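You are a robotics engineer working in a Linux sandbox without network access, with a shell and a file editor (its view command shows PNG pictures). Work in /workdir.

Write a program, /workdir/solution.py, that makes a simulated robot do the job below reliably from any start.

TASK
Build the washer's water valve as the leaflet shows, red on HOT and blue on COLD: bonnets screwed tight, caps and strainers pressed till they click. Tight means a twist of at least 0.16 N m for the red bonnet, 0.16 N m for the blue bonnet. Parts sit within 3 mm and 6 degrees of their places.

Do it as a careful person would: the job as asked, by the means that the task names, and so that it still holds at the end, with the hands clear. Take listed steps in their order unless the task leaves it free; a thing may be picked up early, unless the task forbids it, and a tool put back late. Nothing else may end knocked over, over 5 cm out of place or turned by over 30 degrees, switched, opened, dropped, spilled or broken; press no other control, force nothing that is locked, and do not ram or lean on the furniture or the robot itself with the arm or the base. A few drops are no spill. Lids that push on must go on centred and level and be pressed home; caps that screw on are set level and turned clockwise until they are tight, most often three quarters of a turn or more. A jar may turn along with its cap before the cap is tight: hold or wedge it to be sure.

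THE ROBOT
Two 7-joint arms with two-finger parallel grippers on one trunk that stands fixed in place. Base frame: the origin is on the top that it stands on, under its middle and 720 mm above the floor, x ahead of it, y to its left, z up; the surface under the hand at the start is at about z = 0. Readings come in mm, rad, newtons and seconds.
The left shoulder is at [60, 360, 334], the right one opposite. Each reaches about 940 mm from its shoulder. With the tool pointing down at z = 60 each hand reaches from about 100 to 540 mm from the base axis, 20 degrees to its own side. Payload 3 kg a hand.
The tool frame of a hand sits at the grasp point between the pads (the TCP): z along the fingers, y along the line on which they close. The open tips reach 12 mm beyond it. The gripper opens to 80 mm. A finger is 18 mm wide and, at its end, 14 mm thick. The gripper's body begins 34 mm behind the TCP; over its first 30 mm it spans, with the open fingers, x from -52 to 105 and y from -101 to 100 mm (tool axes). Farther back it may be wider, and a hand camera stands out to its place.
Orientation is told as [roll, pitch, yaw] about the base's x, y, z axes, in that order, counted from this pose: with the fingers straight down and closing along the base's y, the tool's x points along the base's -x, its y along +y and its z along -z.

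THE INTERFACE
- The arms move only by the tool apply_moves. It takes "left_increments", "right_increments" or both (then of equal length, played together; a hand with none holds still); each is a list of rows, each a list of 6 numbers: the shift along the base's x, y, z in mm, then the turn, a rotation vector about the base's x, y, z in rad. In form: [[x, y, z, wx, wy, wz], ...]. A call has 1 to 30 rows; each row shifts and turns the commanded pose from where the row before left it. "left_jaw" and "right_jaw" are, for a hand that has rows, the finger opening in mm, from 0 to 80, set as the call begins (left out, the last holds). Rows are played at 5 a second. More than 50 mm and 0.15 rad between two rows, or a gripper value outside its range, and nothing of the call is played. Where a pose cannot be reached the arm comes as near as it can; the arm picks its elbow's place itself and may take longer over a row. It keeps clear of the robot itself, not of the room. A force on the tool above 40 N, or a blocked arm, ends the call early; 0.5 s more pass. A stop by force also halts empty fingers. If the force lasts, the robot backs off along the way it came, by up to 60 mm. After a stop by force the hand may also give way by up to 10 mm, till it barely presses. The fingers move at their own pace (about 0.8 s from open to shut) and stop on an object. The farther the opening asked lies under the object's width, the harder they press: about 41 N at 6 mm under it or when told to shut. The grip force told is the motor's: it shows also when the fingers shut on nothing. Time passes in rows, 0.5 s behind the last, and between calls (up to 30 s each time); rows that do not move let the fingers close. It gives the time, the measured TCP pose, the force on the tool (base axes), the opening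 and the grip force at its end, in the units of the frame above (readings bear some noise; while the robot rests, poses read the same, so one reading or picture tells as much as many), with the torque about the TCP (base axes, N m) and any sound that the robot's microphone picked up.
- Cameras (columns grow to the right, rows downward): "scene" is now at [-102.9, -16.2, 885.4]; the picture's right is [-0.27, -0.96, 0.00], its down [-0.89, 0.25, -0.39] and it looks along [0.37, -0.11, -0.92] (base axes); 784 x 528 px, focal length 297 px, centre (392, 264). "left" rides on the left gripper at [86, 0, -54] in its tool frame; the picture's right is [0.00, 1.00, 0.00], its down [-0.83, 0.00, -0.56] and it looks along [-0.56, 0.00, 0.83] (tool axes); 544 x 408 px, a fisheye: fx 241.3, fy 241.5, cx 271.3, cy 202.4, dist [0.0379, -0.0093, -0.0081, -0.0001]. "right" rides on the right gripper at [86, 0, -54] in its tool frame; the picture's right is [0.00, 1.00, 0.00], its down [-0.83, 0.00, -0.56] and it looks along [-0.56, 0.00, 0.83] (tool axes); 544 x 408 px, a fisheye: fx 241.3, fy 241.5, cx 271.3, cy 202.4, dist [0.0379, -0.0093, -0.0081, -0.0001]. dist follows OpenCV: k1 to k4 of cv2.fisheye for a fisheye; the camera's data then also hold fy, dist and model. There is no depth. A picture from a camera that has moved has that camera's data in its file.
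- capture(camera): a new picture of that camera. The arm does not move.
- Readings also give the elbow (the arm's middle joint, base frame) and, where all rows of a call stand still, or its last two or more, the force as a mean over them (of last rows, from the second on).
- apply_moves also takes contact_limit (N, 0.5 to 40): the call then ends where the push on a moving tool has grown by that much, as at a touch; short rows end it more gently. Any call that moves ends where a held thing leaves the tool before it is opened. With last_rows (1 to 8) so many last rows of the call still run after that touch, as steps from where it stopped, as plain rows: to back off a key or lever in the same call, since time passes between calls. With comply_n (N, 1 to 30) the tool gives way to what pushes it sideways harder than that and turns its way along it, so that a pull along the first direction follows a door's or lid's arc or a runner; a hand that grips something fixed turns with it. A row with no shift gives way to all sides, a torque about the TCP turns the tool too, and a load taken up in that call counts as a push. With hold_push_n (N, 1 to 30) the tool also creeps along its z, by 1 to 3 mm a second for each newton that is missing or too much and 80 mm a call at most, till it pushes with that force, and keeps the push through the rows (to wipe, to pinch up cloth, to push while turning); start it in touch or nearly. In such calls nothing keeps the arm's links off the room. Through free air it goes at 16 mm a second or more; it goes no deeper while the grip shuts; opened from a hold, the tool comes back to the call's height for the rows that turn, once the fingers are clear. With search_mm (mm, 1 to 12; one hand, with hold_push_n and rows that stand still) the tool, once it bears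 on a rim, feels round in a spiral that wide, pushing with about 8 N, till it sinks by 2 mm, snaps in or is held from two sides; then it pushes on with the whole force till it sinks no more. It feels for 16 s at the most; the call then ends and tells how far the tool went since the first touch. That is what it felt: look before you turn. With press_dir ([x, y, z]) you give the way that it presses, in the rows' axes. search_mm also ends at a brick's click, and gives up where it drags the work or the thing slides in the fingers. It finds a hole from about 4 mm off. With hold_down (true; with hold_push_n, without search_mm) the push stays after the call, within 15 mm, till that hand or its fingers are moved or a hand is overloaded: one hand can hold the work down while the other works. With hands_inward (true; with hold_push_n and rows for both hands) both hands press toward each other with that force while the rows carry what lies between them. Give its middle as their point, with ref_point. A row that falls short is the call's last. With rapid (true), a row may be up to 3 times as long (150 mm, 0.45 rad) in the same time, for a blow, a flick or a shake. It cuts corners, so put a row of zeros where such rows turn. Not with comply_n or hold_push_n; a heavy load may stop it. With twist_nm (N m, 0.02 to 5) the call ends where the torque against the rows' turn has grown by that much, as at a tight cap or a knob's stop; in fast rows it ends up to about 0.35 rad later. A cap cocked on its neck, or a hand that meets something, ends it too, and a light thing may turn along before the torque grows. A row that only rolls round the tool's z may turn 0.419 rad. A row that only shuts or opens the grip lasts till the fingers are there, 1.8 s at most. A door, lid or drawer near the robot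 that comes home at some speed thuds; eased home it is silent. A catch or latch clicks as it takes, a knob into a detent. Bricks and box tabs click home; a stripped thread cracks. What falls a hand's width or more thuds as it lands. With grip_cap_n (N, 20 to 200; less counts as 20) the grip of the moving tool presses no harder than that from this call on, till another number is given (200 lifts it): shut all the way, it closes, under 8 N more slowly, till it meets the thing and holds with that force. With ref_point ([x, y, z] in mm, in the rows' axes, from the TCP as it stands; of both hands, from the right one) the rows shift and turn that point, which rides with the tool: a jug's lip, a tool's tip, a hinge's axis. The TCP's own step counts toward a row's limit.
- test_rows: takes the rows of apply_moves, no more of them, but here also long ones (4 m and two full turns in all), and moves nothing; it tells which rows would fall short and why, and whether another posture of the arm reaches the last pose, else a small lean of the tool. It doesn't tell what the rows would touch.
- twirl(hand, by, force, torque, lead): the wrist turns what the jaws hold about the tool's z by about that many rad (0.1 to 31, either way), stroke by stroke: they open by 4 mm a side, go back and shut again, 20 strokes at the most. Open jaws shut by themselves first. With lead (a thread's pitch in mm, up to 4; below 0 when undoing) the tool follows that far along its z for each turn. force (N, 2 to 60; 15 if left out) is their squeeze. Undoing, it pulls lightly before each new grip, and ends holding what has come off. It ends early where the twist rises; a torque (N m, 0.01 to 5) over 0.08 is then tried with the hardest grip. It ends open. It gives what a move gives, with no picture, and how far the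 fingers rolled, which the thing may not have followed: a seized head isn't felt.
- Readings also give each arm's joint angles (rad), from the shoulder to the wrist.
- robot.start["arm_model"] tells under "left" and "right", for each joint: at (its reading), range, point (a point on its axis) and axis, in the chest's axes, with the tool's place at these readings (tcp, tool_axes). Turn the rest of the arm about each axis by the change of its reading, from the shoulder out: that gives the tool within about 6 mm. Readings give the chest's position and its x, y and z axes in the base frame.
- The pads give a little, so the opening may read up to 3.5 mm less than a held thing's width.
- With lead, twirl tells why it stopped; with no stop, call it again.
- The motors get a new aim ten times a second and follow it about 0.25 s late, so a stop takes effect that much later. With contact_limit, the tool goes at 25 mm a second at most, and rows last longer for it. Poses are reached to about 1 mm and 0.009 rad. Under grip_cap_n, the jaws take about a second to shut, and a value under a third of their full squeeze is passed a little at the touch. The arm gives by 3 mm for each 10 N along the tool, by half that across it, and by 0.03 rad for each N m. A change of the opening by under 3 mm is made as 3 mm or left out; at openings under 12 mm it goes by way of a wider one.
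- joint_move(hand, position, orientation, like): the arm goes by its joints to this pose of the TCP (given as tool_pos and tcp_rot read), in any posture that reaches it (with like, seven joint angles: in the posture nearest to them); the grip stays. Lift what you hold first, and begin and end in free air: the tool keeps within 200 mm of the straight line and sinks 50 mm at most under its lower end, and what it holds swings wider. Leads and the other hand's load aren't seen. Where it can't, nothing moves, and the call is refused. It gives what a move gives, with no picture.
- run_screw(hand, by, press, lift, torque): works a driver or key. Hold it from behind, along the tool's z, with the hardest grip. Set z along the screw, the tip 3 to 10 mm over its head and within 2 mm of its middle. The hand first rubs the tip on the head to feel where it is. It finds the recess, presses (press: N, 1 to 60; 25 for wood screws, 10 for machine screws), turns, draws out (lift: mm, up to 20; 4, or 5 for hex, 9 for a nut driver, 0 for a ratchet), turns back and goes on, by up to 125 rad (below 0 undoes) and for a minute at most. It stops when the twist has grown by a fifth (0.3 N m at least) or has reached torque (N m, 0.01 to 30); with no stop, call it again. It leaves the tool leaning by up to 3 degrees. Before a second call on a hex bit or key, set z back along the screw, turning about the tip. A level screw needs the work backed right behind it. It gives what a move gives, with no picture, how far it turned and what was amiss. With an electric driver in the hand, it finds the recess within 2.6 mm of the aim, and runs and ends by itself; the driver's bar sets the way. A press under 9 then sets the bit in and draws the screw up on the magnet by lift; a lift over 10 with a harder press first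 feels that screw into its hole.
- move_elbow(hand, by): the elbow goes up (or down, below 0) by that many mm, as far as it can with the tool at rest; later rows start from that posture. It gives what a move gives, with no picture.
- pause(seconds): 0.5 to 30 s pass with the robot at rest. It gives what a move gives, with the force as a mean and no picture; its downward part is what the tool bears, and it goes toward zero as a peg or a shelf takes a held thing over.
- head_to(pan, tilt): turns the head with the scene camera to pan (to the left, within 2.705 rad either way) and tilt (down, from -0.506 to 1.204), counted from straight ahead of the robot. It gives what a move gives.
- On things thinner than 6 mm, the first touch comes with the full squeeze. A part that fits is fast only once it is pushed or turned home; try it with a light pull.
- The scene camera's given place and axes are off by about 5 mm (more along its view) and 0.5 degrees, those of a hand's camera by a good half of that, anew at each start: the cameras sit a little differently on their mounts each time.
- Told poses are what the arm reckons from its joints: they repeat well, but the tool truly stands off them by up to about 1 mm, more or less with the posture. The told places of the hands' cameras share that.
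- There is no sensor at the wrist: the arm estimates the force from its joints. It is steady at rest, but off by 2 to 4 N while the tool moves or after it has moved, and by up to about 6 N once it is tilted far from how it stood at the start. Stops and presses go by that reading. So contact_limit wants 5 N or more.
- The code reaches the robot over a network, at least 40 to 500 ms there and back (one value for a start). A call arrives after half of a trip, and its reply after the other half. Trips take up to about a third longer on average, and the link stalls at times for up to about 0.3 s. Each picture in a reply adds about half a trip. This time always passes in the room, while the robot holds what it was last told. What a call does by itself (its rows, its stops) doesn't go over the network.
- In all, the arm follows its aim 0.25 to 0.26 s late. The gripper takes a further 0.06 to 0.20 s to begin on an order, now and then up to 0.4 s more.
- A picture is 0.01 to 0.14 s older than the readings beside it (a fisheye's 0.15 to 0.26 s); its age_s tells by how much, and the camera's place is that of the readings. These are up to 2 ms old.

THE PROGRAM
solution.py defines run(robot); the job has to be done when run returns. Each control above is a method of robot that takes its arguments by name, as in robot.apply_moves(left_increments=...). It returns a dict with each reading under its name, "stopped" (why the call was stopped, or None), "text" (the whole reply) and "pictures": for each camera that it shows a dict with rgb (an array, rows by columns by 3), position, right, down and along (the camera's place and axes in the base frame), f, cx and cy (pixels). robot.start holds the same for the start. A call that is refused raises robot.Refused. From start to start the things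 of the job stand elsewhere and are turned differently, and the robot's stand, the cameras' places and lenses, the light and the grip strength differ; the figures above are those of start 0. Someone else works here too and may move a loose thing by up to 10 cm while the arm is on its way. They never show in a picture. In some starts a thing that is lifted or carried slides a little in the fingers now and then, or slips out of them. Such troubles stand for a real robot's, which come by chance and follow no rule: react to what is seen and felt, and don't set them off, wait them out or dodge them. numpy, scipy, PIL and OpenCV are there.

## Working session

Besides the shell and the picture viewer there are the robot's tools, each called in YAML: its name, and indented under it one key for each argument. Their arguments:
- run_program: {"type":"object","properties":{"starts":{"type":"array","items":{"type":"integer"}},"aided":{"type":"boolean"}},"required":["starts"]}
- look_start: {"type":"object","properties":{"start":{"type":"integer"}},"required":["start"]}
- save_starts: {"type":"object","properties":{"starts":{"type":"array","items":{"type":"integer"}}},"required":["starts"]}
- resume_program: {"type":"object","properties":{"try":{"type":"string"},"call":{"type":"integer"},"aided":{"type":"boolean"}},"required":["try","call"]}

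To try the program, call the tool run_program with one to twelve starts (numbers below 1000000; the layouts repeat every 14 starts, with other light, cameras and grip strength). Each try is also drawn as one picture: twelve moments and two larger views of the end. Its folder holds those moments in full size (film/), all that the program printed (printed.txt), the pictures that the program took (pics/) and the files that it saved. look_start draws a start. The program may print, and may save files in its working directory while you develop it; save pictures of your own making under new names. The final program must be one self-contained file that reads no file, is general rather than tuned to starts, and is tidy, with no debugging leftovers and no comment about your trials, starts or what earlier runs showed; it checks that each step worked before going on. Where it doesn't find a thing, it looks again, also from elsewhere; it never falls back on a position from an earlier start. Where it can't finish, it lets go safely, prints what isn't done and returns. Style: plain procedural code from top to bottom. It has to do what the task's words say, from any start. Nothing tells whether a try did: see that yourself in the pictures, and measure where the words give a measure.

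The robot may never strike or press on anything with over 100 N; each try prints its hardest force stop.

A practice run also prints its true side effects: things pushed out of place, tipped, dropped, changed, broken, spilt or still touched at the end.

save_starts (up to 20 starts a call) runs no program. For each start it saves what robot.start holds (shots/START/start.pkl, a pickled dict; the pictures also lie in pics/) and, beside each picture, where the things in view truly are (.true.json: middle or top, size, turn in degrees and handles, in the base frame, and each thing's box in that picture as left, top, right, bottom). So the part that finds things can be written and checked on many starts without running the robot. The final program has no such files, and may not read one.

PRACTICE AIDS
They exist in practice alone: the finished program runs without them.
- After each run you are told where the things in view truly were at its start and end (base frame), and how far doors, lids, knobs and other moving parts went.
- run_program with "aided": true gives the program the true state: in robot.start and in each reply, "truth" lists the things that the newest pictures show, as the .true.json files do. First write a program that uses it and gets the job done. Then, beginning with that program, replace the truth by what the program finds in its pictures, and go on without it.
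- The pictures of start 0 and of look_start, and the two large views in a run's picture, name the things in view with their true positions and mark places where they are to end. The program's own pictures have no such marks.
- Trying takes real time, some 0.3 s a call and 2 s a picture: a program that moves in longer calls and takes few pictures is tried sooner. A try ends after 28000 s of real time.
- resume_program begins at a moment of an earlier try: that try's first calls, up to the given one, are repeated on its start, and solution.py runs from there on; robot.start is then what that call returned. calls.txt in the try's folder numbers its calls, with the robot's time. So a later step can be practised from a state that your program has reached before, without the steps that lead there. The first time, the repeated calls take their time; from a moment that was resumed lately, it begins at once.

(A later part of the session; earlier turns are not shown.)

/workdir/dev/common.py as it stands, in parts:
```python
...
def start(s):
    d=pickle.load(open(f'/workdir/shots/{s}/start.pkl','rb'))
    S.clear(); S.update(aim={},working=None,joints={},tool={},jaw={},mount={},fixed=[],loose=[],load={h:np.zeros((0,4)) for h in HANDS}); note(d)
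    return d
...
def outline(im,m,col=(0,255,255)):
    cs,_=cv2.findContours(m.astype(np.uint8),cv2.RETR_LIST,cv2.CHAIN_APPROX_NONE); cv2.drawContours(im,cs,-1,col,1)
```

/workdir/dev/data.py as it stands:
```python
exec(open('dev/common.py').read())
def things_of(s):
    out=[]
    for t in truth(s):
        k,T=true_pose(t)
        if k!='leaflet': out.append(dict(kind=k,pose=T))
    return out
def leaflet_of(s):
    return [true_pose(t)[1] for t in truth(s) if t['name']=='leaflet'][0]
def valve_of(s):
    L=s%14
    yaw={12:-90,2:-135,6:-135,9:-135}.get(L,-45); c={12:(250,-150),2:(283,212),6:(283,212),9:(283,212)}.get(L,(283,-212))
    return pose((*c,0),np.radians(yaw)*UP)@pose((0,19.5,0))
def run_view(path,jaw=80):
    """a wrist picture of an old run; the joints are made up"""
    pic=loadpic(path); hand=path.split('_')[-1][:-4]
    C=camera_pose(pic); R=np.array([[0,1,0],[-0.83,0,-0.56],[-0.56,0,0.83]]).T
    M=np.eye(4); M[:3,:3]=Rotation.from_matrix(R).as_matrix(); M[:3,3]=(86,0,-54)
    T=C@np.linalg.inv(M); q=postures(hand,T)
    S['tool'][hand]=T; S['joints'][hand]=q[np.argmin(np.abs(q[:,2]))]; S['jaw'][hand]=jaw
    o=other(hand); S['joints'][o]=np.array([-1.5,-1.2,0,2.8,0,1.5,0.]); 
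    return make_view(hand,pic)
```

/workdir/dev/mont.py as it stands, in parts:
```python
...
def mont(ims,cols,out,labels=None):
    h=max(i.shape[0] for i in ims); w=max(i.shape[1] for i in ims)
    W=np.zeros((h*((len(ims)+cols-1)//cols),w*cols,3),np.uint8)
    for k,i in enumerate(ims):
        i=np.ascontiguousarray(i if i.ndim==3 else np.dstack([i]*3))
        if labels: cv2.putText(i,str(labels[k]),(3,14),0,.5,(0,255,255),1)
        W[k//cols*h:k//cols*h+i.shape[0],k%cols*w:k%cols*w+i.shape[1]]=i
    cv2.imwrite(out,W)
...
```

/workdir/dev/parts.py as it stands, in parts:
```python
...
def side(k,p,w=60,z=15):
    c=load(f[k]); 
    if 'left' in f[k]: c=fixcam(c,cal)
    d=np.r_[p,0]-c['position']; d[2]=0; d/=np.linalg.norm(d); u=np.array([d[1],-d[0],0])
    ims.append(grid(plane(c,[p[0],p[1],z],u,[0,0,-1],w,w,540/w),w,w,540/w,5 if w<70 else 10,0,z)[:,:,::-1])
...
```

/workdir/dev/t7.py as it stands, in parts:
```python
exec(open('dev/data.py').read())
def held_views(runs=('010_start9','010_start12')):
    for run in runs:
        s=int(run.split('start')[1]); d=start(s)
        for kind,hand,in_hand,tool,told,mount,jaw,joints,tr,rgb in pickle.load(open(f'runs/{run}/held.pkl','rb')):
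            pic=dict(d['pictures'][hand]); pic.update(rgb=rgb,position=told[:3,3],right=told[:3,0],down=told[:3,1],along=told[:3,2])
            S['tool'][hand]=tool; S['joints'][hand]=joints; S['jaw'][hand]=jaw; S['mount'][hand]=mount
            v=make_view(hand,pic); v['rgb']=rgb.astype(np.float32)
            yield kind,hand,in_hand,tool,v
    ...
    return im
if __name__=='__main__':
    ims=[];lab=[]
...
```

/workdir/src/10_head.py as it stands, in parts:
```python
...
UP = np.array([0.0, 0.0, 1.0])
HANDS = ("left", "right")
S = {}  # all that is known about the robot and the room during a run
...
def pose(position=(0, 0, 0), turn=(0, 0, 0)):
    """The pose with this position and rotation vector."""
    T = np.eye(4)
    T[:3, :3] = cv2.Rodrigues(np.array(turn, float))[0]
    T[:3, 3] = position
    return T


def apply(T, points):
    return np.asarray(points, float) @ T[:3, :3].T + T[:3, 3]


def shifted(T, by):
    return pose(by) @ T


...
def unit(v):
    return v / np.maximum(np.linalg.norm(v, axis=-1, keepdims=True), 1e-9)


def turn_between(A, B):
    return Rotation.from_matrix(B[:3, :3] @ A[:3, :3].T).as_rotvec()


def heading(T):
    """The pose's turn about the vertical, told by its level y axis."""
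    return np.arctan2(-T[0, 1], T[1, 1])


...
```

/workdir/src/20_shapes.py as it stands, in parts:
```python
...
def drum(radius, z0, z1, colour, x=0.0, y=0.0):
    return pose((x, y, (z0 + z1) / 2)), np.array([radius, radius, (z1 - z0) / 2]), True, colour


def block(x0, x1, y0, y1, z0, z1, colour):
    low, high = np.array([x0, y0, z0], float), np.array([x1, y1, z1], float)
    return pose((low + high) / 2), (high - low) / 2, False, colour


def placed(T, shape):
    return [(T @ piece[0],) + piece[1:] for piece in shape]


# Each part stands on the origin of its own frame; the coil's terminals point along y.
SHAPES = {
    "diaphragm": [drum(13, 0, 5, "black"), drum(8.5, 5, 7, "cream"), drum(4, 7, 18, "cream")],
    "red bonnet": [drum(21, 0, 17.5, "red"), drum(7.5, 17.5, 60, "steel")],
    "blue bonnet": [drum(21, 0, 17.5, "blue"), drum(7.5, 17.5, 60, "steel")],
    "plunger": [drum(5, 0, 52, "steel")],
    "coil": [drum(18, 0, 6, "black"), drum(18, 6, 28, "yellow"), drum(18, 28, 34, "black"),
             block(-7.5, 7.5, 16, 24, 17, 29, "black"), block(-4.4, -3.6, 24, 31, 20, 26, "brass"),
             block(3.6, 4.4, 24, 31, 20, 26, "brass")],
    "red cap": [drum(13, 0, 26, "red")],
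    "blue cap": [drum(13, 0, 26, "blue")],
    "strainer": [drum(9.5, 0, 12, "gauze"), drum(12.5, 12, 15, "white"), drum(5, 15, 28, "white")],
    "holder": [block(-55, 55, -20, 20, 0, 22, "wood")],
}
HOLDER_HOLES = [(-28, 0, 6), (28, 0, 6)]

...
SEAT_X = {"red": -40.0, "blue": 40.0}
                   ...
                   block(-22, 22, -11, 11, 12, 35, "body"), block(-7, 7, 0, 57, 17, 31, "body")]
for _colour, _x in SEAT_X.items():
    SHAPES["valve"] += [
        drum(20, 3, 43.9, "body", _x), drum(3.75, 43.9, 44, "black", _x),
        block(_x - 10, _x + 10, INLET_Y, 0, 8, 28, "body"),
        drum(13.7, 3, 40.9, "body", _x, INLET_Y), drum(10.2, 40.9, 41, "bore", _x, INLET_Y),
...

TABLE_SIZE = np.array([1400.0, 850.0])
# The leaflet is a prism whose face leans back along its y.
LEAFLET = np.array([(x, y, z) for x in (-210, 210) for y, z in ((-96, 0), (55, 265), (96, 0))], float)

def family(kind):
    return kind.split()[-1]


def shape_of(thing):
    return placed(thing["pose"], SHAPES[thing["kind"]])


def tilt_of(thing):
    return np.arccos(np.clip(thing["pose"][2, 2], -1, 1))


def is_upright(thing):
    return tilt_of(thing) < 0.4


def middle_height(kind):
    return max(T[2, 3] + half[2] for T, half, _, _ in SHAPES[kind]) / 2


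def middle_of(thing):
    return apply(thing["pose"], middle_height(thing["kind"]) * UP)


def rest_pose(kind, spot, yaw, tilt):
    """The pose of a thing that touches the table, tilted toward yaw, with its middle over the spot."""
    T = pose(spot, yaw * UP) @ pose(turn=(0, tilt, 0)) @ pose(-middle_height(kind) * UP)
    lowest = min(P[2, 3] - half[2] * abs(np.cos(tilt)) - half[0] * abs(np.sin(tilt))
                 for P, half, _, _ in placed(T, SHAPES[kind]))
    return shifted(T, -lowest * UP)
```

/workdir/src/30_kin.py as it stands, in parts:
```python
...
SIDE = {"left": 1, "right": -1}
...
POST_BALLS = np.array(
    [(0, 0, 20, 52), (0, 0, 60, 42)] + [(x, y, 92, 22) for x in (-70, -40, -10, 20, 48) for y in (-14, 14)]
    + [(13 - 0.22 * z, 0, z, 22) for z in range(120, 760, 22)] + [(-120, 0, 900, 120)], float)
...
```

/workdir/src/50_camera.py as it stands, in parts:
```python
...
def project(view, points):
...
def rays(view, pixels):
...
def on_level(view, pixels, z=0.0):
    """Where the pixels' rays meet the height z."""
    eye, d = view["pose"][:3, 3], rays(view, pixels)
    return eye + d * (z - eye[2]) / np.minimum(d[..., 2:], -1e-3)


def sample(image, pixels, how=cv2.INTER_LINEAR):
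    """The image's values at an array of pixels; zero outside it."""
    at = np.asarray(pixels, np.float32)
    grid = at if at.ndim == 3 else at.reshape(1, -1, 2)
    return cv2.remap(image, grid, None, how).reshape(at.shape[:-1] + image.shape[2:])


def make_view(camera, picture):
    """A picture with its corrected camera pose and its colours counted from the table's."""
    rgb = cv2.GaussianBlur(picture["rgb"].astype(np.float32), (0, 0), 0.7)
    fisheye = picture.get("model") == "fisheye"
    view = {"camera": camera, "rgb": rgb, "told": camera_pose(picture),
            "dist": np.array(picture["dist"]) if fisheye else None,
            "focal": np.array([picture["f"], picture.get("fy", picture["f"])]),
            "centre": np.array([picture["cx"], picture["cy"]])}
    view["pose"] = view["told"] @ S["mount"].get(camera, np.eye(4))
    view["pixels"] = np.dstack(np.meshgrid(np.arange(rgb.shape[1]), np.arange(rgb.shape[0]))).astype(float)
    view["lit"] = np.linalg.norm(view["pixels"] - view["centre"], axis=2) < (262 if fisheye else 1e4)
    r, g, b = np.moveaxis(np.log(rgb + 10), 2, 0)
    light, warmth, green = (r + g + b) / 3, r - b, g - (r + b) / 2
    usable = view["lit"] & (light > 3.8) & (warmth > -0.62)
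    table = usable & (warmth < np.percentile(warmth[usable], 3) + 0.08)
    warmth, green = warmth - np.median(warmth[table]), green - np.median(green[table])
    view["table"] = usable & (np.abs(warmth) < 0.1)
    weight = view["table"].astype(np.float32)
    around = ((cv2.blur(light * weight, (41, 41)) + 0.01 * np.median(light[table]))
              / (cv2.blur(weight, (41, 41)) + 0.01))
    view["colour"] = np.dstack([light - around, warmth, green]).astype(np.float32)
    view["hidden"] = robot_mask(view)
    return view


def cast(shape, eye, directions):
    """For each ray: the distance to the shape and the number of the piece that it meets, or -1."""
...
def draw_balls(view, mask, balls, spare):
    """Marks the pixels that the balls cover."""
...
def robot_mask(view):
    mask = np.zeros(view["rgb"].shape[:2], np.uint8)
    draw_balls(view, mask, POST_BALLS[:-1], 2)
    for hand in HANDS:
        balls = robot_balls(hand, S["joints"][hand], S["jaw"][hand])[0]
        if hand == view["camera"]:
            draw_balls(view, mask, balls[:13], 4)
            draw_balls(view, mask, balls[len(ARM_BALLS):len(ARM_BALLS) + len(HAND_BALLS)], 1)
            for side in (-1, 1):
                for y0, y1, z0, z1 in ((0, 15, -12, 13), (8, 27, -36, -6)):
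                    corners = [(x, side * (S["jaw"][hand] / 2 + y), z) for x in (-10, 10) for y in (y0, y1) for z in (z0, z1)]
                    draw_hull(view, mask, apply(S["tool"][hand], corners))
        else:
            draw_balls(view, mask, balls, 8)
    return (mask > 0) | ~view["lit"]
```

```bash
cd /workdir && python3 - <<'E'
import re
p='src/20_shapes.py'; s=open(p).read()
a=s.index('SHAPES = {'); b=s.index('HOLDER_HOLES')
s=s[:a]+'''SHAPES = {
    "diaphragm": [drum(9, 0, 1.3, "black"), drum(12.5, 1.3, 4.7, "black"), drum(8.2, 4.7, 6.2, "black"),
                  drum(8.2, 6.2, 7.4, "cream"), drum(3.7, 7.4, 18, "cream")],
    "plunger": [drum(4, 0, 52, "steel"), drum(4.8, 1.2, 51, "steel")],
    "coil": [drum(18, 0, 6, "black"), drum(18, 6, 28, "yellow"), drum(18, 28, 34, "black"),
             block(-7.5, 7.5, 16, 24, 17, 29, "black"), block(-4.4, -3.6, 24, 31, 20, 26, "yellow"),
             block(3.6, 4.4, 24, 31, 20, 26, "yellow")],
    "strainer": [drum(8.4, 0, 6, "gauze"), drum(9.4, 5, 13, "gauze"), drum(12.5, 13, 15, "white"),
                 drum(4.6, 15, 28, "white")],
    "holder": [block(-55, 55, -20, 20, 0, 22, "wood")],
    "leaflet": [(pose((0, -20.5, 132.5), (1.053, 0, 0)), np.array([210, 152.5, 1]), False, "paper"),
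                (pose((0, 75.5, 132.5), (1.724, 0, 0)), np.array([210, 134, 1]), False, "paper")],
}
'''+s[b:]
s=s.replace('''for _colour, _x in SEAT_X.items():
''','''for _colour, _x in SEAT_X.items():
    SHAPES[_colour + " bonnet"] = [drum(20, 0, 17, _colour), drum(21.3, 1, 16, _colour), drum(7.5, 17, 60, "steel")]
    SHAPES[_colour + " cap"] = [drum(12.7, 0, 23.5, _colour), drum(11.2, 23.5, 26, _colour)]
''')
s=s.replace('"body"','"cream"')
s=s.replace('''TABLE_SIZE = np.array([1400.0, 850.0])
# The leaflet is a prism whose face leans back along its y.
''','''# The corners of the leaflet, which stands like a tent and whose face leans back along its y.
''')
s=s.replace('''def middle_height(kind):
    return max(T[2, 3] + half[2] for T, half, _, _ in SHAPES[kind]) / 2
''','''def reach_along(shape, direction):
    """How far a shape reaches in a direction."""
    ends = []
    for T, half, is_round, _ in shape:
        x, y, z = np.abs(direction @ T[:3, :3]) * half
        ends.append(T[:3, 3] @ direction + z + (np.hypot(x, y) if is_round else x + y))
    return max(ends)


def middle_height(kind):
    return reach_along(SHAPES[kind], UP) / 2
''')
s=s.replace('''    lowest = min(P[2, 3] - half[2] * abs(np.cos(tilt)) - half[0] * abs(np.sin(tilt))
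                 for P, half, _, _ in placed(T, SHAPES[kind]))
    return shifted(T, -lowest * UP)
''','''    return shifted(T, reach_along(placed(T, SHAPES[kind]), -UP) * UP)
''')
open(p,'w').write(s)
E
cat > src/60_find.py <<'E'
# ---------------------------------------------------------------- finding things

COLOURS = {  # light, warmth and green as counted from the table's, and how much each of them varies
    "table": ((-0.2, 0.02, 0), (0.55, 0.1, 0.06)), "black": ((-1.2, 0.3, 0), (0.6, 0.22, 0.08)),
    "cream": ((0.3, 0.43, 0.02), (0.45, 0.14, 0.06)), "white": ((0.35, 0.31, 0), (0.45, 0.14, 0.06)),
    "steel": ((0, 0.28, 0), (0.6, 0.16, 0.08)), "gauze": ((-0.6, 0.15, 0), (0.5, 0.2, 0.06)),
    "plate": ((0.1, 0.28, 0), (0.5, 0.1, 0.06)), "paper": ((0, 0.38, 0), (1.0, 0.25, 0.12)),
    "bore": ((-0.5, 0.52, 0.03), (0.7, 0.16, 0.06)), "wood": ((0, 0.92, 0.08), (0.7, 0.26, 0.09)),
    "yellow": ((-0.35, 1.1, 0.31), (0.7, 0.55, 0.18)), "red": ((-0.3, 1.2, -0.44), (0.9, 0.65, 0.28)),
    "blue": ((-0.3, -0.75, -0.07), (0.9, 0.5, 0.1))}
RESTS = {  # the tilts at which a thing can rest on the table
    "diaphragm": (0, 2.15), "bonnet": (0, 1.87), "plunger": (0, np.pi / 2), "coil": (0, np.pi / 2),
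    "cap": (0, np.pi / 2), "strainer": (0, 1.27, 2.09), "holder": (0,), "valve": (0,), "leaflet": (0,)}
PARTS = ("diaphragm", "red bonnet", "blue bonnet", "plunger", "coil", "red cap", "blue cap", "strainer", "holder")
LEVEL = 14.0  # the height of the plane on which pictures and shapes are compared


def likeness(colour, name):
    mean, spread = np.array(COLOURS[name], np.float32)
    return np.exp(-0.5 * ((((colour - mean) / spread) ** 2).sum(-1)) ** 2 / 2)


def find_table(view):
    """Keeps the table's pose and half size, and the wall along its far side."""
    warmth = view["colour"][..., 1]
    blue = ((warmth > -0.12) & (warmth < 0.15) & (view["colour"][..., 0] > -0.8) & ~view["hidden"]).astype(np.uint8)
    _, labels, stats, _ = cv2.connectedComponentsWithStats(cv2.morphologyEx(blue, cv2.MORPH_OPEN, np.ones((7, 7))))
    large = 1 + np.flatnonzero(stats[1:, 4] > 0.08 * stats[1:, 4].max())
    points = on_level(view, view["pixels"][np.isin(labels, large)])[:, :2]
    middle, size, angle = cv2.minAreaRect(points.astype(np.float32))
    yaw = np.radians(angle) + np.pi / 2 * (size[0] < size[1])
    yaw += np.pi * (np.dot(middle, (-np.sin(yaw), np.cos(yaw))) < 0)
    S["table"], S["table_half"] = pose((*middle, 0), yaw * UP), np.array([max(size), min(size)]) / 2
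    S["wall"] = np.r_[S["table"][:3, 1], S["table"][:3, 1] @ S["table"][:3, 3] + S["table_half"][1] + 10]


def on_table(points, inset):
    return (np.abs(apply(np.linalg.inv(S["table"]), points)[..., :2]) < S["table_half"] - inset).all(-1)


def covered(view, shape, spare):
    """The pixels that a shape covers, if it is grown by spare."""
    grown = [(T, half + spare, is_round, colour) for T, half, is_round, colour in shape]
    depth, _ = cast(grown, view["pose"][:3, 3], view["rays"])
    return cv2.resize((depth < np.inf).astype(np.uint8), view["hidden"].shape[::-1]) > 0


def clear_pixels(view, shape):
    """The pixels that look steeply at the table, past the robot and the given shape."""
    ground = on_level(view, view["pixels"])
    steep = unit(view["pose"][:3, 3] - ground)[..., 2] > 0.45
    return steep & on_table(ground, 14) & ~view["hidden"] & ~covered(view, shape, view["blur"])


def make_patch(view, clear, middle, half, cell):
    """A square of the picture as seen from above, with each colour's gain over the table's colour."""
    steps = cell * np.arange(-int(half / cell), int(half / cell) + 1)
    points = np.dstack(np.meshgrid(middle[0] + steps, middle[1] + steps, [LEVEL]))
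    pixels = project(view, points)
    colour, seen = sample(view["colour"], pixels), sample(clear.astype(np.float32), pixels)
    table = likeness(colour, "table")
    return {"points": points, "cell": cell, "eye": view["pose"][:3, 3], "seen": seen, "other": seen * (1 - table),
            "gain": {name: seen * (1.1 * likeness(colour, name) - table - 0.1) for name in COLOURS}}


def match(patch, kind, T, reach):
    """Shifts a thing by up to reach, from near the patch's middle to where it explains the picture best."""
    n = int(reach / patch["cell"])
    inner = np.s_[n:len(patch["seen"]) - n]
    _, piece = cast(placed(T, SHAPES[kind]), patch["eye"], unit(patch["points"][inner, inner] - patch["eye"]))
    names = np.array([p[3] for p in SHAPES[kind]] + ["none"])[piece]
    gain = sum(cv2.matchTemplate(patch["gain"][name], (names == name).astype(np.float32), cv2.TM_CCORR)
               for name in {p[3] for p in SHAPES[kind]})
    i, j = np.unravel_index(gain.argmax(), gain.shape)
    window = np.s_[i:i + len(piece), j:j + len(piece)]
    inside = piece >= 0
    rim = ~inside & (cv2.dilate(inside.astype(np.uint8), np.ones((3, 3)), iterations=int(9 / patch["cell"]) + 1) > 0)
    seen = patch["seen"][window][inside].sum()
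    return {"kind": kind, "pose": shifted(T, patch["cell"] * np.array([j - n, i - n, 0])),
            "gain": gain[i, j] * patch["cell"] ** 2, "fit": gain[i, j] / (seen + 1), "seen": seen / (inside.sum() + 1),
            "crowded": patch["other"][window][rim].sum() / (patch["seen"][window][rim].sum() + 1)}


def best_thing(view, clear, seed, kinds, size):
    """The thing of about this size that explains the picture near a seed best."""
    cell = max(size / 26, 0.8 * np.linalg.norm(seed - view["pose"][:3, 3]) / view["focal"][0])
    patch = make_patch(view, clear, seed, 1.9 * size, cell)
    tried = []
    for kind in kinds:
        main = SHAPES[kind][0][3]
        if np.maximum(patch["gain"][main], 0).sum() * cell ** 2 > 40 or main == "gauze":
            for tilt in RESTS[family(kind)]:
                turns = [0] if tilt == 0 and family(kind) not in ("coil", "holder", "valve", "leaflet") else range(12)
                found = [(match(patch, kind, rest_pose(kind, seed, k * np.pi / 6, tilt), 0.65 * size), tilt) for k in turns]
                tried.append(max(found, key=lambda f: f[0]["gain"]))
    refined = []
    for thing, tilt in sorted(tried, key=lambda f: -f[0]["gain"])[:3]:
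        for turn in (0.26, 0.13, 0.06):
            middle, yaw = middle_of(thing), heading(thing["pose"])
            patch = make_patch(view, clear, middle, 1.45 * size, cell)
            thing = max((match(patch, thing["kind"], rest_pose(thing["kind"], middle, yaw + k * turn, tilt), 0.2 * size)
                         for k in (0, -1, 1)), key=lambda t: t["gain"])
        refined.append(thing)
    return max(refined, key=lambda t: t["gain"] * (1 if is_upright(t) else 0.92), default=None)


def find_things(view, clear, kinds, size, middle, reach):
    """The things of these kinds within reach of a place, the plainest first."""
    clear, things = clear.copy(), []
    whole = make_patch(view, clear, middle, reach, size / 10)
    pixels, left = project(view, whole["points"]), whole["other"]
    for _ in range(30):
        heat = cv2.GaussianBlur(left, (0, 0), 1.6)
        if heat.max() < 0.25:
            break
        seed = whole["points"].reshape(-1, 3)[heat.argmax()]
        thing = best_thing(view, clear, seed, kinds, size)
        if thing and thing["fit"] > 0.15 and thing["seen"] > 0.35 and thing["crowded"] < 0.55:
            things.append(thing)
            clear &= ~covered(view, shape_of(thing), view["blur"] / 2)
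            left = left * sample(clear.astype(np.float32), pixels)
            if left.reshape(-1)[heat.argmax()] > 0.5:
                continue
        left = left * (np.linalg.norm(whole["points"] - seed, axis=2) > 0.4 * size)
    return things
E
python3 - <<'E'
p='/workdir/src/50_camera.py'; s=open(p).read()
s=s.replace('''    view["lit"] = ''','''    view["rays"] = rays(view, view["pixels"][::2, ::2] + 0.5)
    view["blur"] = 3.0 if camera in S["mount"] else 9.0
    view["lit"] = ''')
open(p,'w').write(s)
E
cat > dev/t9.py <<'E'
exec(open('dev/data.py').read())
def report(found,things,v,clear,tag,tol=14):
    out=[]; used=set()
    for t in things:
        m=middle_of(t)
        if t['kind']=='plunger' and t['pose'][2,3]>3: continue
        c=[k for k,f in enumerate(found) if np.linalg.norm((middle_of(f)-m)[:2])<tol+8]
        vis=(clear&covered(v,shape_of(t),0)).sum()/max(covered(v,shape_of(t),0).sum(),1)
        if not c:
            if vis>.6: out.append(f"MISS {t['kind']} {m[:2]} vis {vis:.2f}")
            continue
        k=max(c,key=lambda k:found[k]['gain']); f=found[k]; used.add(k)
        dy=np.degrees((heading(f['pose'])-heading(t['pose'])+np.pi)%(2*np.pi)-np.pi)
        STAT.append((f['kind'],f['fit'],f['gain'],f['crowded'],np.linalg.norm((middle_of(f)-m)[:2])))
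        if f['kind']!=t['kind'] or abs(tilt_of(f)-tilt_of(t))>.2 or (tilt_of(t)>.3 and abs(dy)>15): out.append(f"WRONG {t['kind']} {m[:2]} as {f['kind']} tilt {tilt_of(f):.1f} dy {dy:.0f} fit {f['fit']:.2f} gain {f['gain']:.0f} seen {f['seen']:.2f}")
    for k,f in enumerate(found):
        if k not in used: out.append(f"EXTRA {f['kind']} {middle_of(f)[:2]} tilt {tilt_of(f):.1f} fit {f['fit']:.2f} gain {f['gain']:.0f} seen {f['seen']:.2f} cr {f['crowded']:.2f}")
    for o in out: print(' ',tag,o)
STAT=[]
def stats():
    for k in PARTS:
        x=np.array([s[1:] for s in STAT if s[0]==k])
        if len(x): print(k,len(x),*[np.percentile(x[:,i],[0,10,50,100]) for i in range(4)])
if __name__=='__main__':
  for s in map(int,sys.argv[1:]):
    d=start(s); t0=time.time(); v=make_view('scene',d['pictures']['scene']); find_table(v)
    clear=clear_pixels(v,[])
    L=max(find_things(v,clear,['leaflet'],330,S['table'][:3,3],750),key=lambda t:t['gain'])
    clear=clear_pixels(v,shape_of(L))
    V=max(find_things(v,clear,['valve'],120,S['table'][:3,3],750),key=lambda t:t['gain']); t1=time.time()
    print(s,S['table_half'],'leaf',(L['pose']-leaflet_of(s))[:2,3],round(np.degrees(turn_between(leaflet_of(s),L['pose'])[2]),1),round(L['fit'],2),'valve',(V['pose']-valve_of(s))[:2,3],round(np.degrees(turn_between(valve_of(s),V['pose'])[2]),1),round(V['fit'],2),round(t1-t0,1))
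    clear=clear_pixels(v,shape_of(L)+shape_of(V))
    F=find_things(v,clear,PARTS,42,S['table'][:3,3],750)
    report(F,things_of(s),v,clear,f'{s} {time.time()-t1:.1f}s')
  stats()
E
python3 dev/t9.py 0 1 2 3 12
```

```text
0 [697.88 422.93] leaf [-5.31  7.32] -0.1 0.9 valve [-0.63  0.46] 0.1 0.76 2.3
  0 2.6s WRONG diaphragm [291.  64.] as strainer tilt 0.0 dy -116 fit 0.44 gain 227 seen 0.99
  0 2.6s WRONG diaphragm [ 557. -402.] as strainer tilt 0.0 dy -101 fit 0.33 gain 223 seen 0.99
  0 2.6s EXTRA plunger [471.79 203.65] tilt 1.6 fit 0.77 gain 404 seen 0.94 cr 0.25
  0 2.6s EXTRA plunger [  47.24 -270.15] tilt 1.6 fit 0.82 gain 403 seen 0.92 cr 0.15
  0 2.6s EXTRA plunger [ 47.09 273.22] tilt 1.6 fit 0.73 gain 295 seen 0.77 cr 0.07
1 [705.75 424.83] leaf [ 4.64 10.44] -0.1 0.9 valve [10.16  8.11] 0.1 0.8 2.8
  1 3.1s WRONG diaphragm [400. -85.] as strainer tilt 0.0 dy 67 fit 0.63 gain 339 seen 0.99
  1 3.1s WRONG diaphragm [ 565. -236.] as strainer tilt 0.0 dy 162 fit 0.48 gain 316 seen 0.99
  1 3.1s EXTRA plunger [  59.33 -268.71] tilt 1.6 fit 0.84 gain 508 seen 0.99 cr 0.39
  1 3.1s EXTRA plunger [449.76 209.92] tilt 1.6 fit 0.79 gain 423 seen 0.95 cr 0.27
  1 3.1s EXTRA plunger [21.27 52.85] tilt 1.6 fit 0.67 gain 253 seen 0.76 cr 0.08
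  1 3.1s EXTRA plunger [ 296.89 -619.4 ] tilt 1.6 fit 0.25 gain 96 seen 0.65 cr 0.26
  1 3.1s EXTRA plunger [ 307.95 -419.79] tilt 1.6 fit 0.58 gain 209 seen 0.65 cr 0.11
2 [705.41 425.46] leaf [-3.25  4.08] 1.7 0.83 valve [3.43 4.26] 0.1 0.78 2.9
  2 3.3s WRONG diaphragm [334. 119.] as strainer tilt 0.0 dy 174 fit 0.41 gain 223 seen 0.99
  2 3.3s WRONG blue cap [155. -58.] as blue cap tilt 1.6 dy 165 fit 0.94 gain 770 seen 1.00
  2 3.3s EXTRA holder [136.38 112.53] tilt 0.0 fit 0.89 gain 4059 seen 1.00 cr 0.34
  2 3.3s EXTRA plunger [  48.79 -269.34] tilt 1.6 fit 0.73 gain 390 seen 0.98 cr 0.25
  2 3.3s EXTRA plunger [ 44.39 276.42] tilt 1.6 fit 0.80 gain 267 seen 0.63 cr 0.06
  2 3.3s EXTRA strainer [376.88 350.95] tilt 1.3 fit 0.19 gain 44 seen 0.41 cr 0.09
3 [695.19 422.62] leaf [-5.06 12.56] 2.0 0.81 valve [-3.46 14.39] 0.1 0.75 3.0
  3 4.0s WRONG blue bonnet [  45. -162.] as blue bonnet tilt 1.9 dy 44 fit 0.77 gain 1322 seen 1.00
  3 4.0s EXTRA strainer [  55.64 -264.27] tilt 0.0 fit 0.93 gain 459 seen 0.91 cr 0.48
  3 4.0s EXTRA plunger [ 812.44 -531.07] tilt 0.0 fit 0.83 gain 514 seen 0.87 cr 0.37
  3 4.0s EXTRA strainer [-180.97  187.54] tilt 2.1 fit 0.29 gain 111 seen 0.73 cr 0.48
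  3 4.0s EXTRA strainer [ 765.85 -523.99] tilt 1.3 fit 0.93 gain 506 seen 0.70 cr 0.32
  3 4.0s EXTRA strainer [-205.67  216.96] tilt 2.1 fit 0.22 gain 88 seen 0.74 cr 0.30
  3 4.0s EXTRA strainer [-161.    171.86] tilt 2.1 fit 0.31 gain 104 seen 0.64 cr 0.36
  3 4.0s EXTRA strainer [-101.91  119.39] tilt 2.1 fit 0.35 gain 96 seen 0.53 cr 0.43
  3 4.0s EXTRA strainer [-123.42  136.68] tilt 2.1 fit 0.34 gain 93 seen 0.52 cr 0.38
  3 4.0s EXTRA plunger [11.38 56.78] tilt 1.6 fit 0.75 gain 347 seen 0.91 cr 0.16
  3 4.0s EXTRA strainer [-139.53  152.78] tilt 2.1 fit 0.32 gain 88 seen 0.52 cr 0.17
  3 4.0s EXTRA plunger [ 702.03 -490.25] tilt 0.0 fit 0.72 gain 387 seen 0.84 cr 0.14
12 [671.43 424.17] leaf [-0.19 16.14] 2.0 0.94 valve [ 0.77 10.76] -0.0 0.79 2.5
  12 2.4s WRONG diaphragm [395.  37.] as strainer tilt 0.0 dy 114 fit 0.67 gain 391 seen 0.99
  12 2.4s WRONG diaphragm [ 452. -470.] as strainer tilt 0.0 dy -64 fit 0.69 gain 450 seen 0.99
  12 2.4s WRONG blue cap [ 129. -226.] as blue cap tilt 1.6 dy 165 fit 0.95 gain 796 seen 0.99
  12 2.4s EXTRA plunger [ 8.29 57.79] tilt 1.6 fit 0.81 gain 382 seen 0.91 cr 0.13
  12 2.4s EXTRA plunger [ 693.15 -627.01] tilt 0.0 fit 0.69 gain 231 seen 0.49 cr 0.07
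diaphragm 3 [0.48 0.48 0.49 0.56] [250.7  251.27 253.56 293.3 ] [0.02 0.02 0.04 0.04] [ 2.59  4.88 14.05 14.17]
red bonnet 4 [0.55 0.61 0.78 0.82] [1208.62 1267.43 1490.06 1645.46] [0.19 0.23 0.34 0.47] [ 4.63  5.17 10.41 14.47]
blue bonnet 5 [0.77 0.78 0.8  0.85] [1210.24 1255.05 1435.86 1585.67] [0.15 0.15 0.23 0.25] [ 1.6   4.75 11.28 13.83]
coil 9 [0.37 0.38 0.44 0.51] [ 299.87  598.04  797.87 1125.39] [0.07 0.07 0.09 0.21] [ 1.04  3.24 14.18 18.97]
red cap 5 [0.78 0.83 0.92 0.93] [548.74 576.51 652.07 841.9 ] [0.34 0.35 0.39 0.42] [ 3.89  6.62 12.47 13.84]
blue cap 4 [0.87 0.89 0.93 0.95] [ 756.87  760.7   782.96 1006.38] [0.18 0.19 0.23 0.32] [ 4.01  4.2   8.01 19.47]
strainer 17 [0.33 0.43 0.86 0.98] [223.24 225.7  506.58 619.72] [0.01 0.02 0.08 0.16] [ 2.17  3.32 11.01 20.15]
holder 4 [0.77 0.78 0.82 0.86] [3389.13 3603.89 4115.24 4393.47] [0.29 0.32 0.4  0.46] [ 5.48  8.49 15.78 17.09]
```

```bash
cd /workdir && cat > dev/t10.py <<'E'
exec(open('dev/t9.py').read().split("if __name__")[0])
ims=[];Z=[]
for s in (0,3,2,12):
    d=start(s); v=make_view('scene',d['pictures']['scene']); find_table(v)
    clear=clear_pixels(v,placed(leaflet_of(s),SHAPES['leaflet'])+placed(valve_of(s),SHAPES['valve']))
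    im=bgr(v); outline(im,clear); ims.append(im[30:500,150:650])
    for t in things_of(s):
        if t['kind'] in('diaphragm','strainer','blue cap'):
            c=project(v,middle_of(t)).astype(int); Z.append(cv2.resize(d['pictures']['scene']['rgb'][c[1]-12:c[1]+13,c[0]-12:c[0]+13,::-1],None,fx=6,fy=6,interpolation=cv2.INTER_NEAREST))
mont([cv2.resize(i,None,fx=1.3,fy=1.3) for i in ims[:2]],2,'a.png'); mont(Z,9,'b.png')
a,b=cv2.imread('a.png'),cv2.imread('b.png'); W=np.zeros((a.shape[0]+b.shape[0],1350,3),np.uint8); W[:a.shape[0],:a.shape[1]]=a; W[a.shape[0]:,:b.shape[1]]=b; cv2.imwrite('a.png',W)
E
python3 dev/t10.py
```

```text
(no output)
```

View /workdir/a.png

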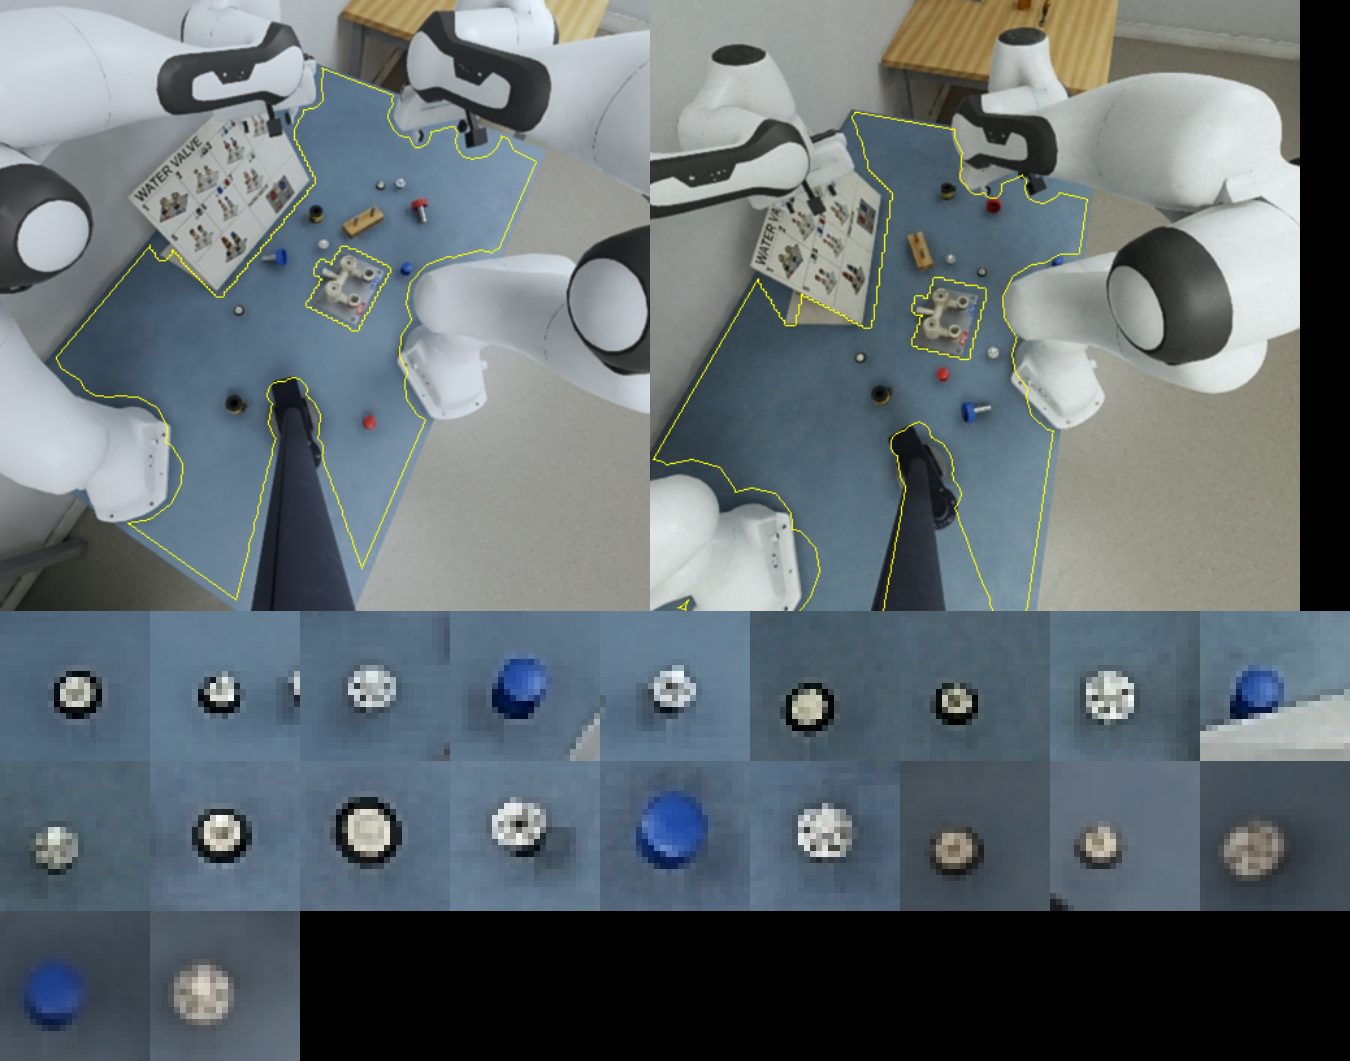

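```bash
cd /workdir && python3 - <<'E'
p='/workdir/src/50_camera.py'; s=open(p).read()
s=s.replace('''    light, warmth, green = (r + g + b) / 3, r - b, g - (r + b) / 2
''','''    light, warmth, green = np.log(picture["rgb"] + np.float32(10)).mean(2), r - b, g - (r + b) / 2
''')
s=s.replace('''    draw_balls(view, mask, POST_BALLS[:-1], 2)
    for hand in HANDS:
''','''    draw_balls(view, mask, POST_BALLS[:-1], 8)
    for hand in HANDS:
        draw_balls(view, mask, np.array([(x, 360 * SIDE[hand] + y, 8, 26) for x in (-75, -40, -5, 30, 65) for y in (-76, 76)]), 0)
''')
open(p,'w').write(s)
p='/workdir/src/20_shapes.py'; s=open(p).read()
s=s.replace('''False, "paper")],
}''','''False, "paper"),
                block(-210, 210, -96, 96, 0, 1, "paper")],
}''')
open(p,'w').write(s)
p='/workdir/src/60_find.py'; s=open(p).read()
s=s.replace('''"table": ((-0.2, 0.02, 0), (0.55, 0.1, 0.06)), "black": ((-1.2, 0.3, 0), (0.6, 0.22, 0.08))''','''"table": ((-0.15, 0.02, 0), (0.45, 0.1, 0.06)), "black": ((-1.15, 0.28, 0), (0.75, 0.24, 0.09))''')
s=s.replace('''"gauze": ((-0.6, 0.15, 0), (0.5, 0.2, 0.06))''','''"gauze": ((-0.4, 0.1, 0), (0.45, 0.16, 0.06))''')
s=s.replace('''"crowded": patch["other"][window][rim].sum() / (patch["seen"][window][rim].sum() + 1)}''','''"apart": (patch["seen"] - patch["other"])[window][rim].sum() / (rim.sum() + 1)}''')
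s=s.replace('else 0.92)','else 0.85)')
s=s.replace('''thing["crowded"] < 0.55:''','''thing["apart"] > least_apart(thing["kind"]):''')
s=s.replace('''def find_things(''','''def least_apart(kind):
    """How much of a thing's outline has to border on the table: pale parts look like bits of the robot."""
    return {"plunger": 0.7, "strainer": 0.6, "diaphragm": 0.45}.get(kind, 0.15)


def find_things(''')
open(p,'w').write(s)
E
sed -i "s/f\['crowded'\]/f['apart']/g" dev/t9.py; python3 dev/t9.py $(seq 0 16) > /tmp/o1 & python3 dev/t9.py $(seq 17 33) >/tmp/o2; wait; cat /tmp/o1 /tmp/o2 | cut -c1-150
```

```text
0 [697.88 422.86] leaf [-5.26  7.37] -0.1 0.88 valve [-0.58  0.51] 0.1 0.74 2.4
1 [705.75 424.83] leaf [ 4.64 10.44] -0.1 0.89 valve [10.16  8.11] 0.1 0.79 3.8
2 [705.03 425.46] leaf [-3.51  3.82] 0.9 0.84 valve [3.16 3.99] 0.1 0.77 2.1
  2 2.3s EXTRA holder [136.11 112.26] tilt 0.0 fit 0.88 gain 4024 seen 1.00 cr 0.65
3 [695.19 422.62] leaf [-5.06 12.56] 2.0 0.82 valve [-3.46 14.39] 0.1 0.72 2.5
  3 2.9s WRONG blue bonnet [  45. -162.] as blue bonnet tilt 1.9 dy 44 fit 0.73 gain 1251 seen 1.00
4 [705.1  421.93] leaf [  8.52 -10.47] -0.9 0.89 valve [ 10.11 -11.95] 0.1 0.79 2.8
  4 3.0s WRONG diaphragm [ 603. -425.] as strainer tilt 0.0 dy -23 fit 0.58 gain 418 seen 0.99
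  4 3.0s MISS strainer [ 179. -316.] vis 0.90
5 [641.83 419.53] leaf [-14.82   1.44] -1.0 0.85 valve [-15.53   6.88] 0.1 0.72 3.0
6 [662.49 425.64] leaf [-1.92  6.16] 1.4 0.82 valve [2.52 2.1 ] 0.1 0.77 2.6
  6 2.9s MISS strainer [218. 262.] vis 0.76
  6 2.9s EXTRA holder [124.    66.95] tilt 0.0 fit 0.87 gain 3767 seen 0.97 cr 0.62
7 [701.77 424.95] leaf [ 7.52 -9.14] -2.1 0.91 valve [-3.5  -1.01] 0.1 0.76 2.9
8 [693.85 419.6 ] leaf [-2.72  9.  ] -1.5 0.86 valve [-1.28  7.67] 0.1 0.72 2.5
9 [699.54 422.91] leaf [-2.43 14.06] -3.0 0.89 valve [-3.22  4.08] 0.1 0.76 2.8
  9 2.2s WRONG diaphragm [605. 310.] as strainer tilt 0.0 dy 116 fit 0.51 gain 357 seen 0.99
  9 2.2s EXTRA holder [224.07  -2.82] tilt 0.0 fit 0.86 gain 4267 seen 1.00 cr 0.59
10 [698.68 419.38] leaf [-13.85  -4.28] 0.4 0.92 valve [-9.41 -7.99] 0.1 0.78 2.3
11 [695.76 421.5 ] leaf [ 2.15 -8.29] 1.9 0.9 valve [-3.1  -0.92] 0.1 0.73 2.4
12 [671.31 424.11] leaf [-0.13 16.02] 2.0 0.94 valve [ 0.83 10.64] -0.0 0.78 3.0
  12 2.4s WRONG diaphragm [ 452. -470.] as strainer tilt 0.0 dy -64 fit 0.62 gain 403 seen 0.99
13 [706.87 426.48] leaf [ 2.04 -7.34] 1.6 0.86 valve [ 4.79 -4.2 ] 0.1 0.75 2.7
14 [700.79 423.7 ] leaf [-4.37  5.14] -0.1 0.88 valve [-4.31 10.97] 0.1 0.75 3.0
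15 [698.59 422.54] leaf [-3.79  2.28] -0.1 0.88 valve [ 1.27 -4.66] 0.1 0.78 2.6
16 [706.89 426.29] leaf [ 9.76 16.38] -2.6 0.9 valve [4.2  8.94] 0.1 0.75 2.5
  16 2.0s EXTRA holder [139.6  116.03] tilt 0.0 fit 0.86 gain 3965 seen 1.00 cr 0.56
diaphragm 31 [0.64 0.66 0.73 0.84] [349.01 355.18 392.87 437.12] [0.67 0.91 0.95 0.97] [ 1.59  2.45  6.53 17.36]
red bonnet 16 [0.43 0.46 0.72 0.84] [ 528.2  1010.76 1342.16 1630.06] [0.41 0.5  0.65 0.8 ] [ 0.86  4.12  9.07 21.82]
blue bonnet 17 [0.72 0.72 0.76 0.84] [1155.57 1200.98 1405.   1742.71] [0.66 0.71 0.76 0.84] [ 1.66  1.82  9.11 17.41]
coil 32 [0.45 0.51 0.56 0.64] [ 381.64  792.53 1002.99 1406.04] [0.42 0.62 0.9  0.92] [ 1.    1.96  7.42 17.82]
red cap 17 [0.66 0.72 0.9  0.95] [208.45 546.06 674.97 807.99] [0.36 0.53 0.62 0.69] [ 0.44  3.37  9.29 21.6 ]
blue cap 15 [0.79 0.81 0.9  0.98] [586.85 656.52 737.63 984.73] [0.62 0.63 0.74 0.87] [ 1.09  1.95  6.43 21.26]
strainer 33 [0.51 0.72 0.89 0.97] [275.37 387.59 504.41 646.56] [0.6  0.74 0.88 0.96] [ 1.53  2.64 10.02 20.15]
holder 13 [0.71 0.74 0.79 0.84] [3368.96 3843.83 4110.29 4626.42] [0.48 0.54 0.65 0.71] [ 2.19  4.01  7.9  19.13]
17 [694.64 419.85] leaf [-11.38  -9.1 ] 2.0 0.81 valve [-4.71 -4.28] 0.1 0.73 2.6
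  17 2.5s WRONG blue bonnet [  44. -162.] as blue bonnet tilt 1.9 dy 48 fit 0.66 gain 1144 seen 1.00
18 [687.3  424.07] leaf [  9.26 -11.36] -0.9 0.89 valve [  3.94 -13.53] 0.1 0.77 2.5
  18 2.5s MISS strainer [ 179. -316.] vis 1.00
  18 2.5s EXTRA red cap [ 285.49 -522.21] tilt 0.0 fit 0.42 gain 151 seen 0.38 cr 0.31
19 [709.11 426.95] leaf [0.09 0.53] -1.0 0.86 valve [2.84 2.97] 0.1 0.78 3.0
20 [705.77 422.13] leaf [11.26 19.88] -2.0 0.88 valve [6.7  8.59] 0.1 0.8 2.6
  20 2.6s MISS strainer [218. 262.] vis 0.64
  20 2.6s EXTRA holder [128.53  70.88] tilt 0.0 fit 0.92 gain 4179 seen 0.99 cr 0.52
21 [701.26 424.82] leaf [0.37 3.25] 1.5 0.9 valve [-2.57  6.77] 0.1 0.77 2.9
22 [655.53 420.08] leaf [14.64 -8.53] 1.9 0.89 valve [5.   1.22] 0.1 0.72 2.6
23 [699.8  421.63] leaf [11.47  8.5 ] 0.4 0.86 valve [5.61 6.13] 0.1 0.73 3.0
24 [706.16 424.25] leaf [17.21 -4.46] 0.4 0.9 valve [14.26  4.53] 0.1 0.79 2.6
25 [704.56 423.3 ] leaf [ 7.7  -4.09] -1.6 0.9 valve [10.52 -4.81] -0.1 0.79 2.3
26 [695.56 421.41] leaf [-2.37 -0.69] 2.0 0.9 valve [-1.41  6.85] -0.0 0.77 2.5
27 [668.86 421.4 ] leaf [ -8.26 -11.94] 1.6 0.84 valve [-4.58 -9.72] 0.1 0.73 2.2
28 [700.64 430.35] leaf [14.53 -7.65] -0.1 0.89 valve [ 9.51 -7.59] 0.1 0.75 2.7
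29 [692.01 420.16] leaf [ 10.92 -12.78] -0.1 0.89 valve [ 3.28 -2.42] 0.1 0.7 2.8
30 [704.05 424.86] leaf [3.91 5.76] -2.6 0.86 valve [5.73 1.09] 0.1 0.75 2.7
  30 2.3s EXTRA holder [139.17 109.31] tilt 0.0 fit 0.87 gain 4024 seen 1.00 cr 0.64
31 [670.84 424.01] leaf [  2.47 -17.78] 2.0 0.8 valve [ 0.83 -4.64] 0.1 0.73 2.3
  31 3.6s WRONG blue bonnet [  44. -162.] as blue bonnet tilt 1.9 dy 44 fit 0.70 gain 1214 seen 1.00
32 [700.84 421.48] leaf [ -4.58 -11.13] 2.6 0.86 valve [-0.22 -2.68] 0.1 0.79 3.9
  32 4.1s WRONG diaphragm [ 603. -425.] as strainer tilt 0.0 dy -23 fit 0.59 gain 401 seen 0.99
33 [693.04 418.11] leaf [-13.07  -9.1 ] -1.0 0.83 valve [-10.78  -6.66] 0.1 0.72 3.3
diaphragm 33 [0.6  0.64 0.72 0.84] [214.8  342.07 397.34 451.17] [0.48 0.89 0.94 0.98] [ 2.74  4.9   7.85 18.06]
red bonnet 14 [0.4  0.47 0.64 0.86] [ 943.55 1079.52 1318.41 1574.09] [0.48 0.56 0.66 0.81] [ 2.    4.32  9.77 18.91]
blue bonnet 17 [0.66 0.69 0.74 0.82] [1096.56 1185.24 1373.79 1804.47] [0.68 0.7  0.81 0.88] [ 3.88  4.57  8.78 17.25]
coil 33 [0.44 0.5  0.56 0.67] [ 276.3   859.69  991.72 1543.96] [0.45 0.82 0.9  0.93] [ 2.68  4.39  7.86 14.29]
red cap 17 [0.73 0.76 0.9  0.94] [567.16 598.2  723.86 801.42] [0.49 0.53 0.64 0.73] [ 2.07  4.7   8.62 15.39]
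blue cap 14 [0.75 0.78 0.87 0.97] [576.37 647.09 752.01 914.91] [0.6  0.72 0.76 0.85] [ 1.78  4.68  8.55 19.74]
strainer 30 [0.58 0.73 0.86 0.98] [390.07 414.01 478.63 629.79] [0.6  0.67 0.88 0.97] [ 2.62  3.51  8.54 19.7 ]
holder 15 [0.72 0.73 0.8  0.87] [3575.02 3698.21 3973.17 4741.4 ] [0.56 0.58 0.62 0.73] [ 3.84  4.72  9.19 16.88]
```

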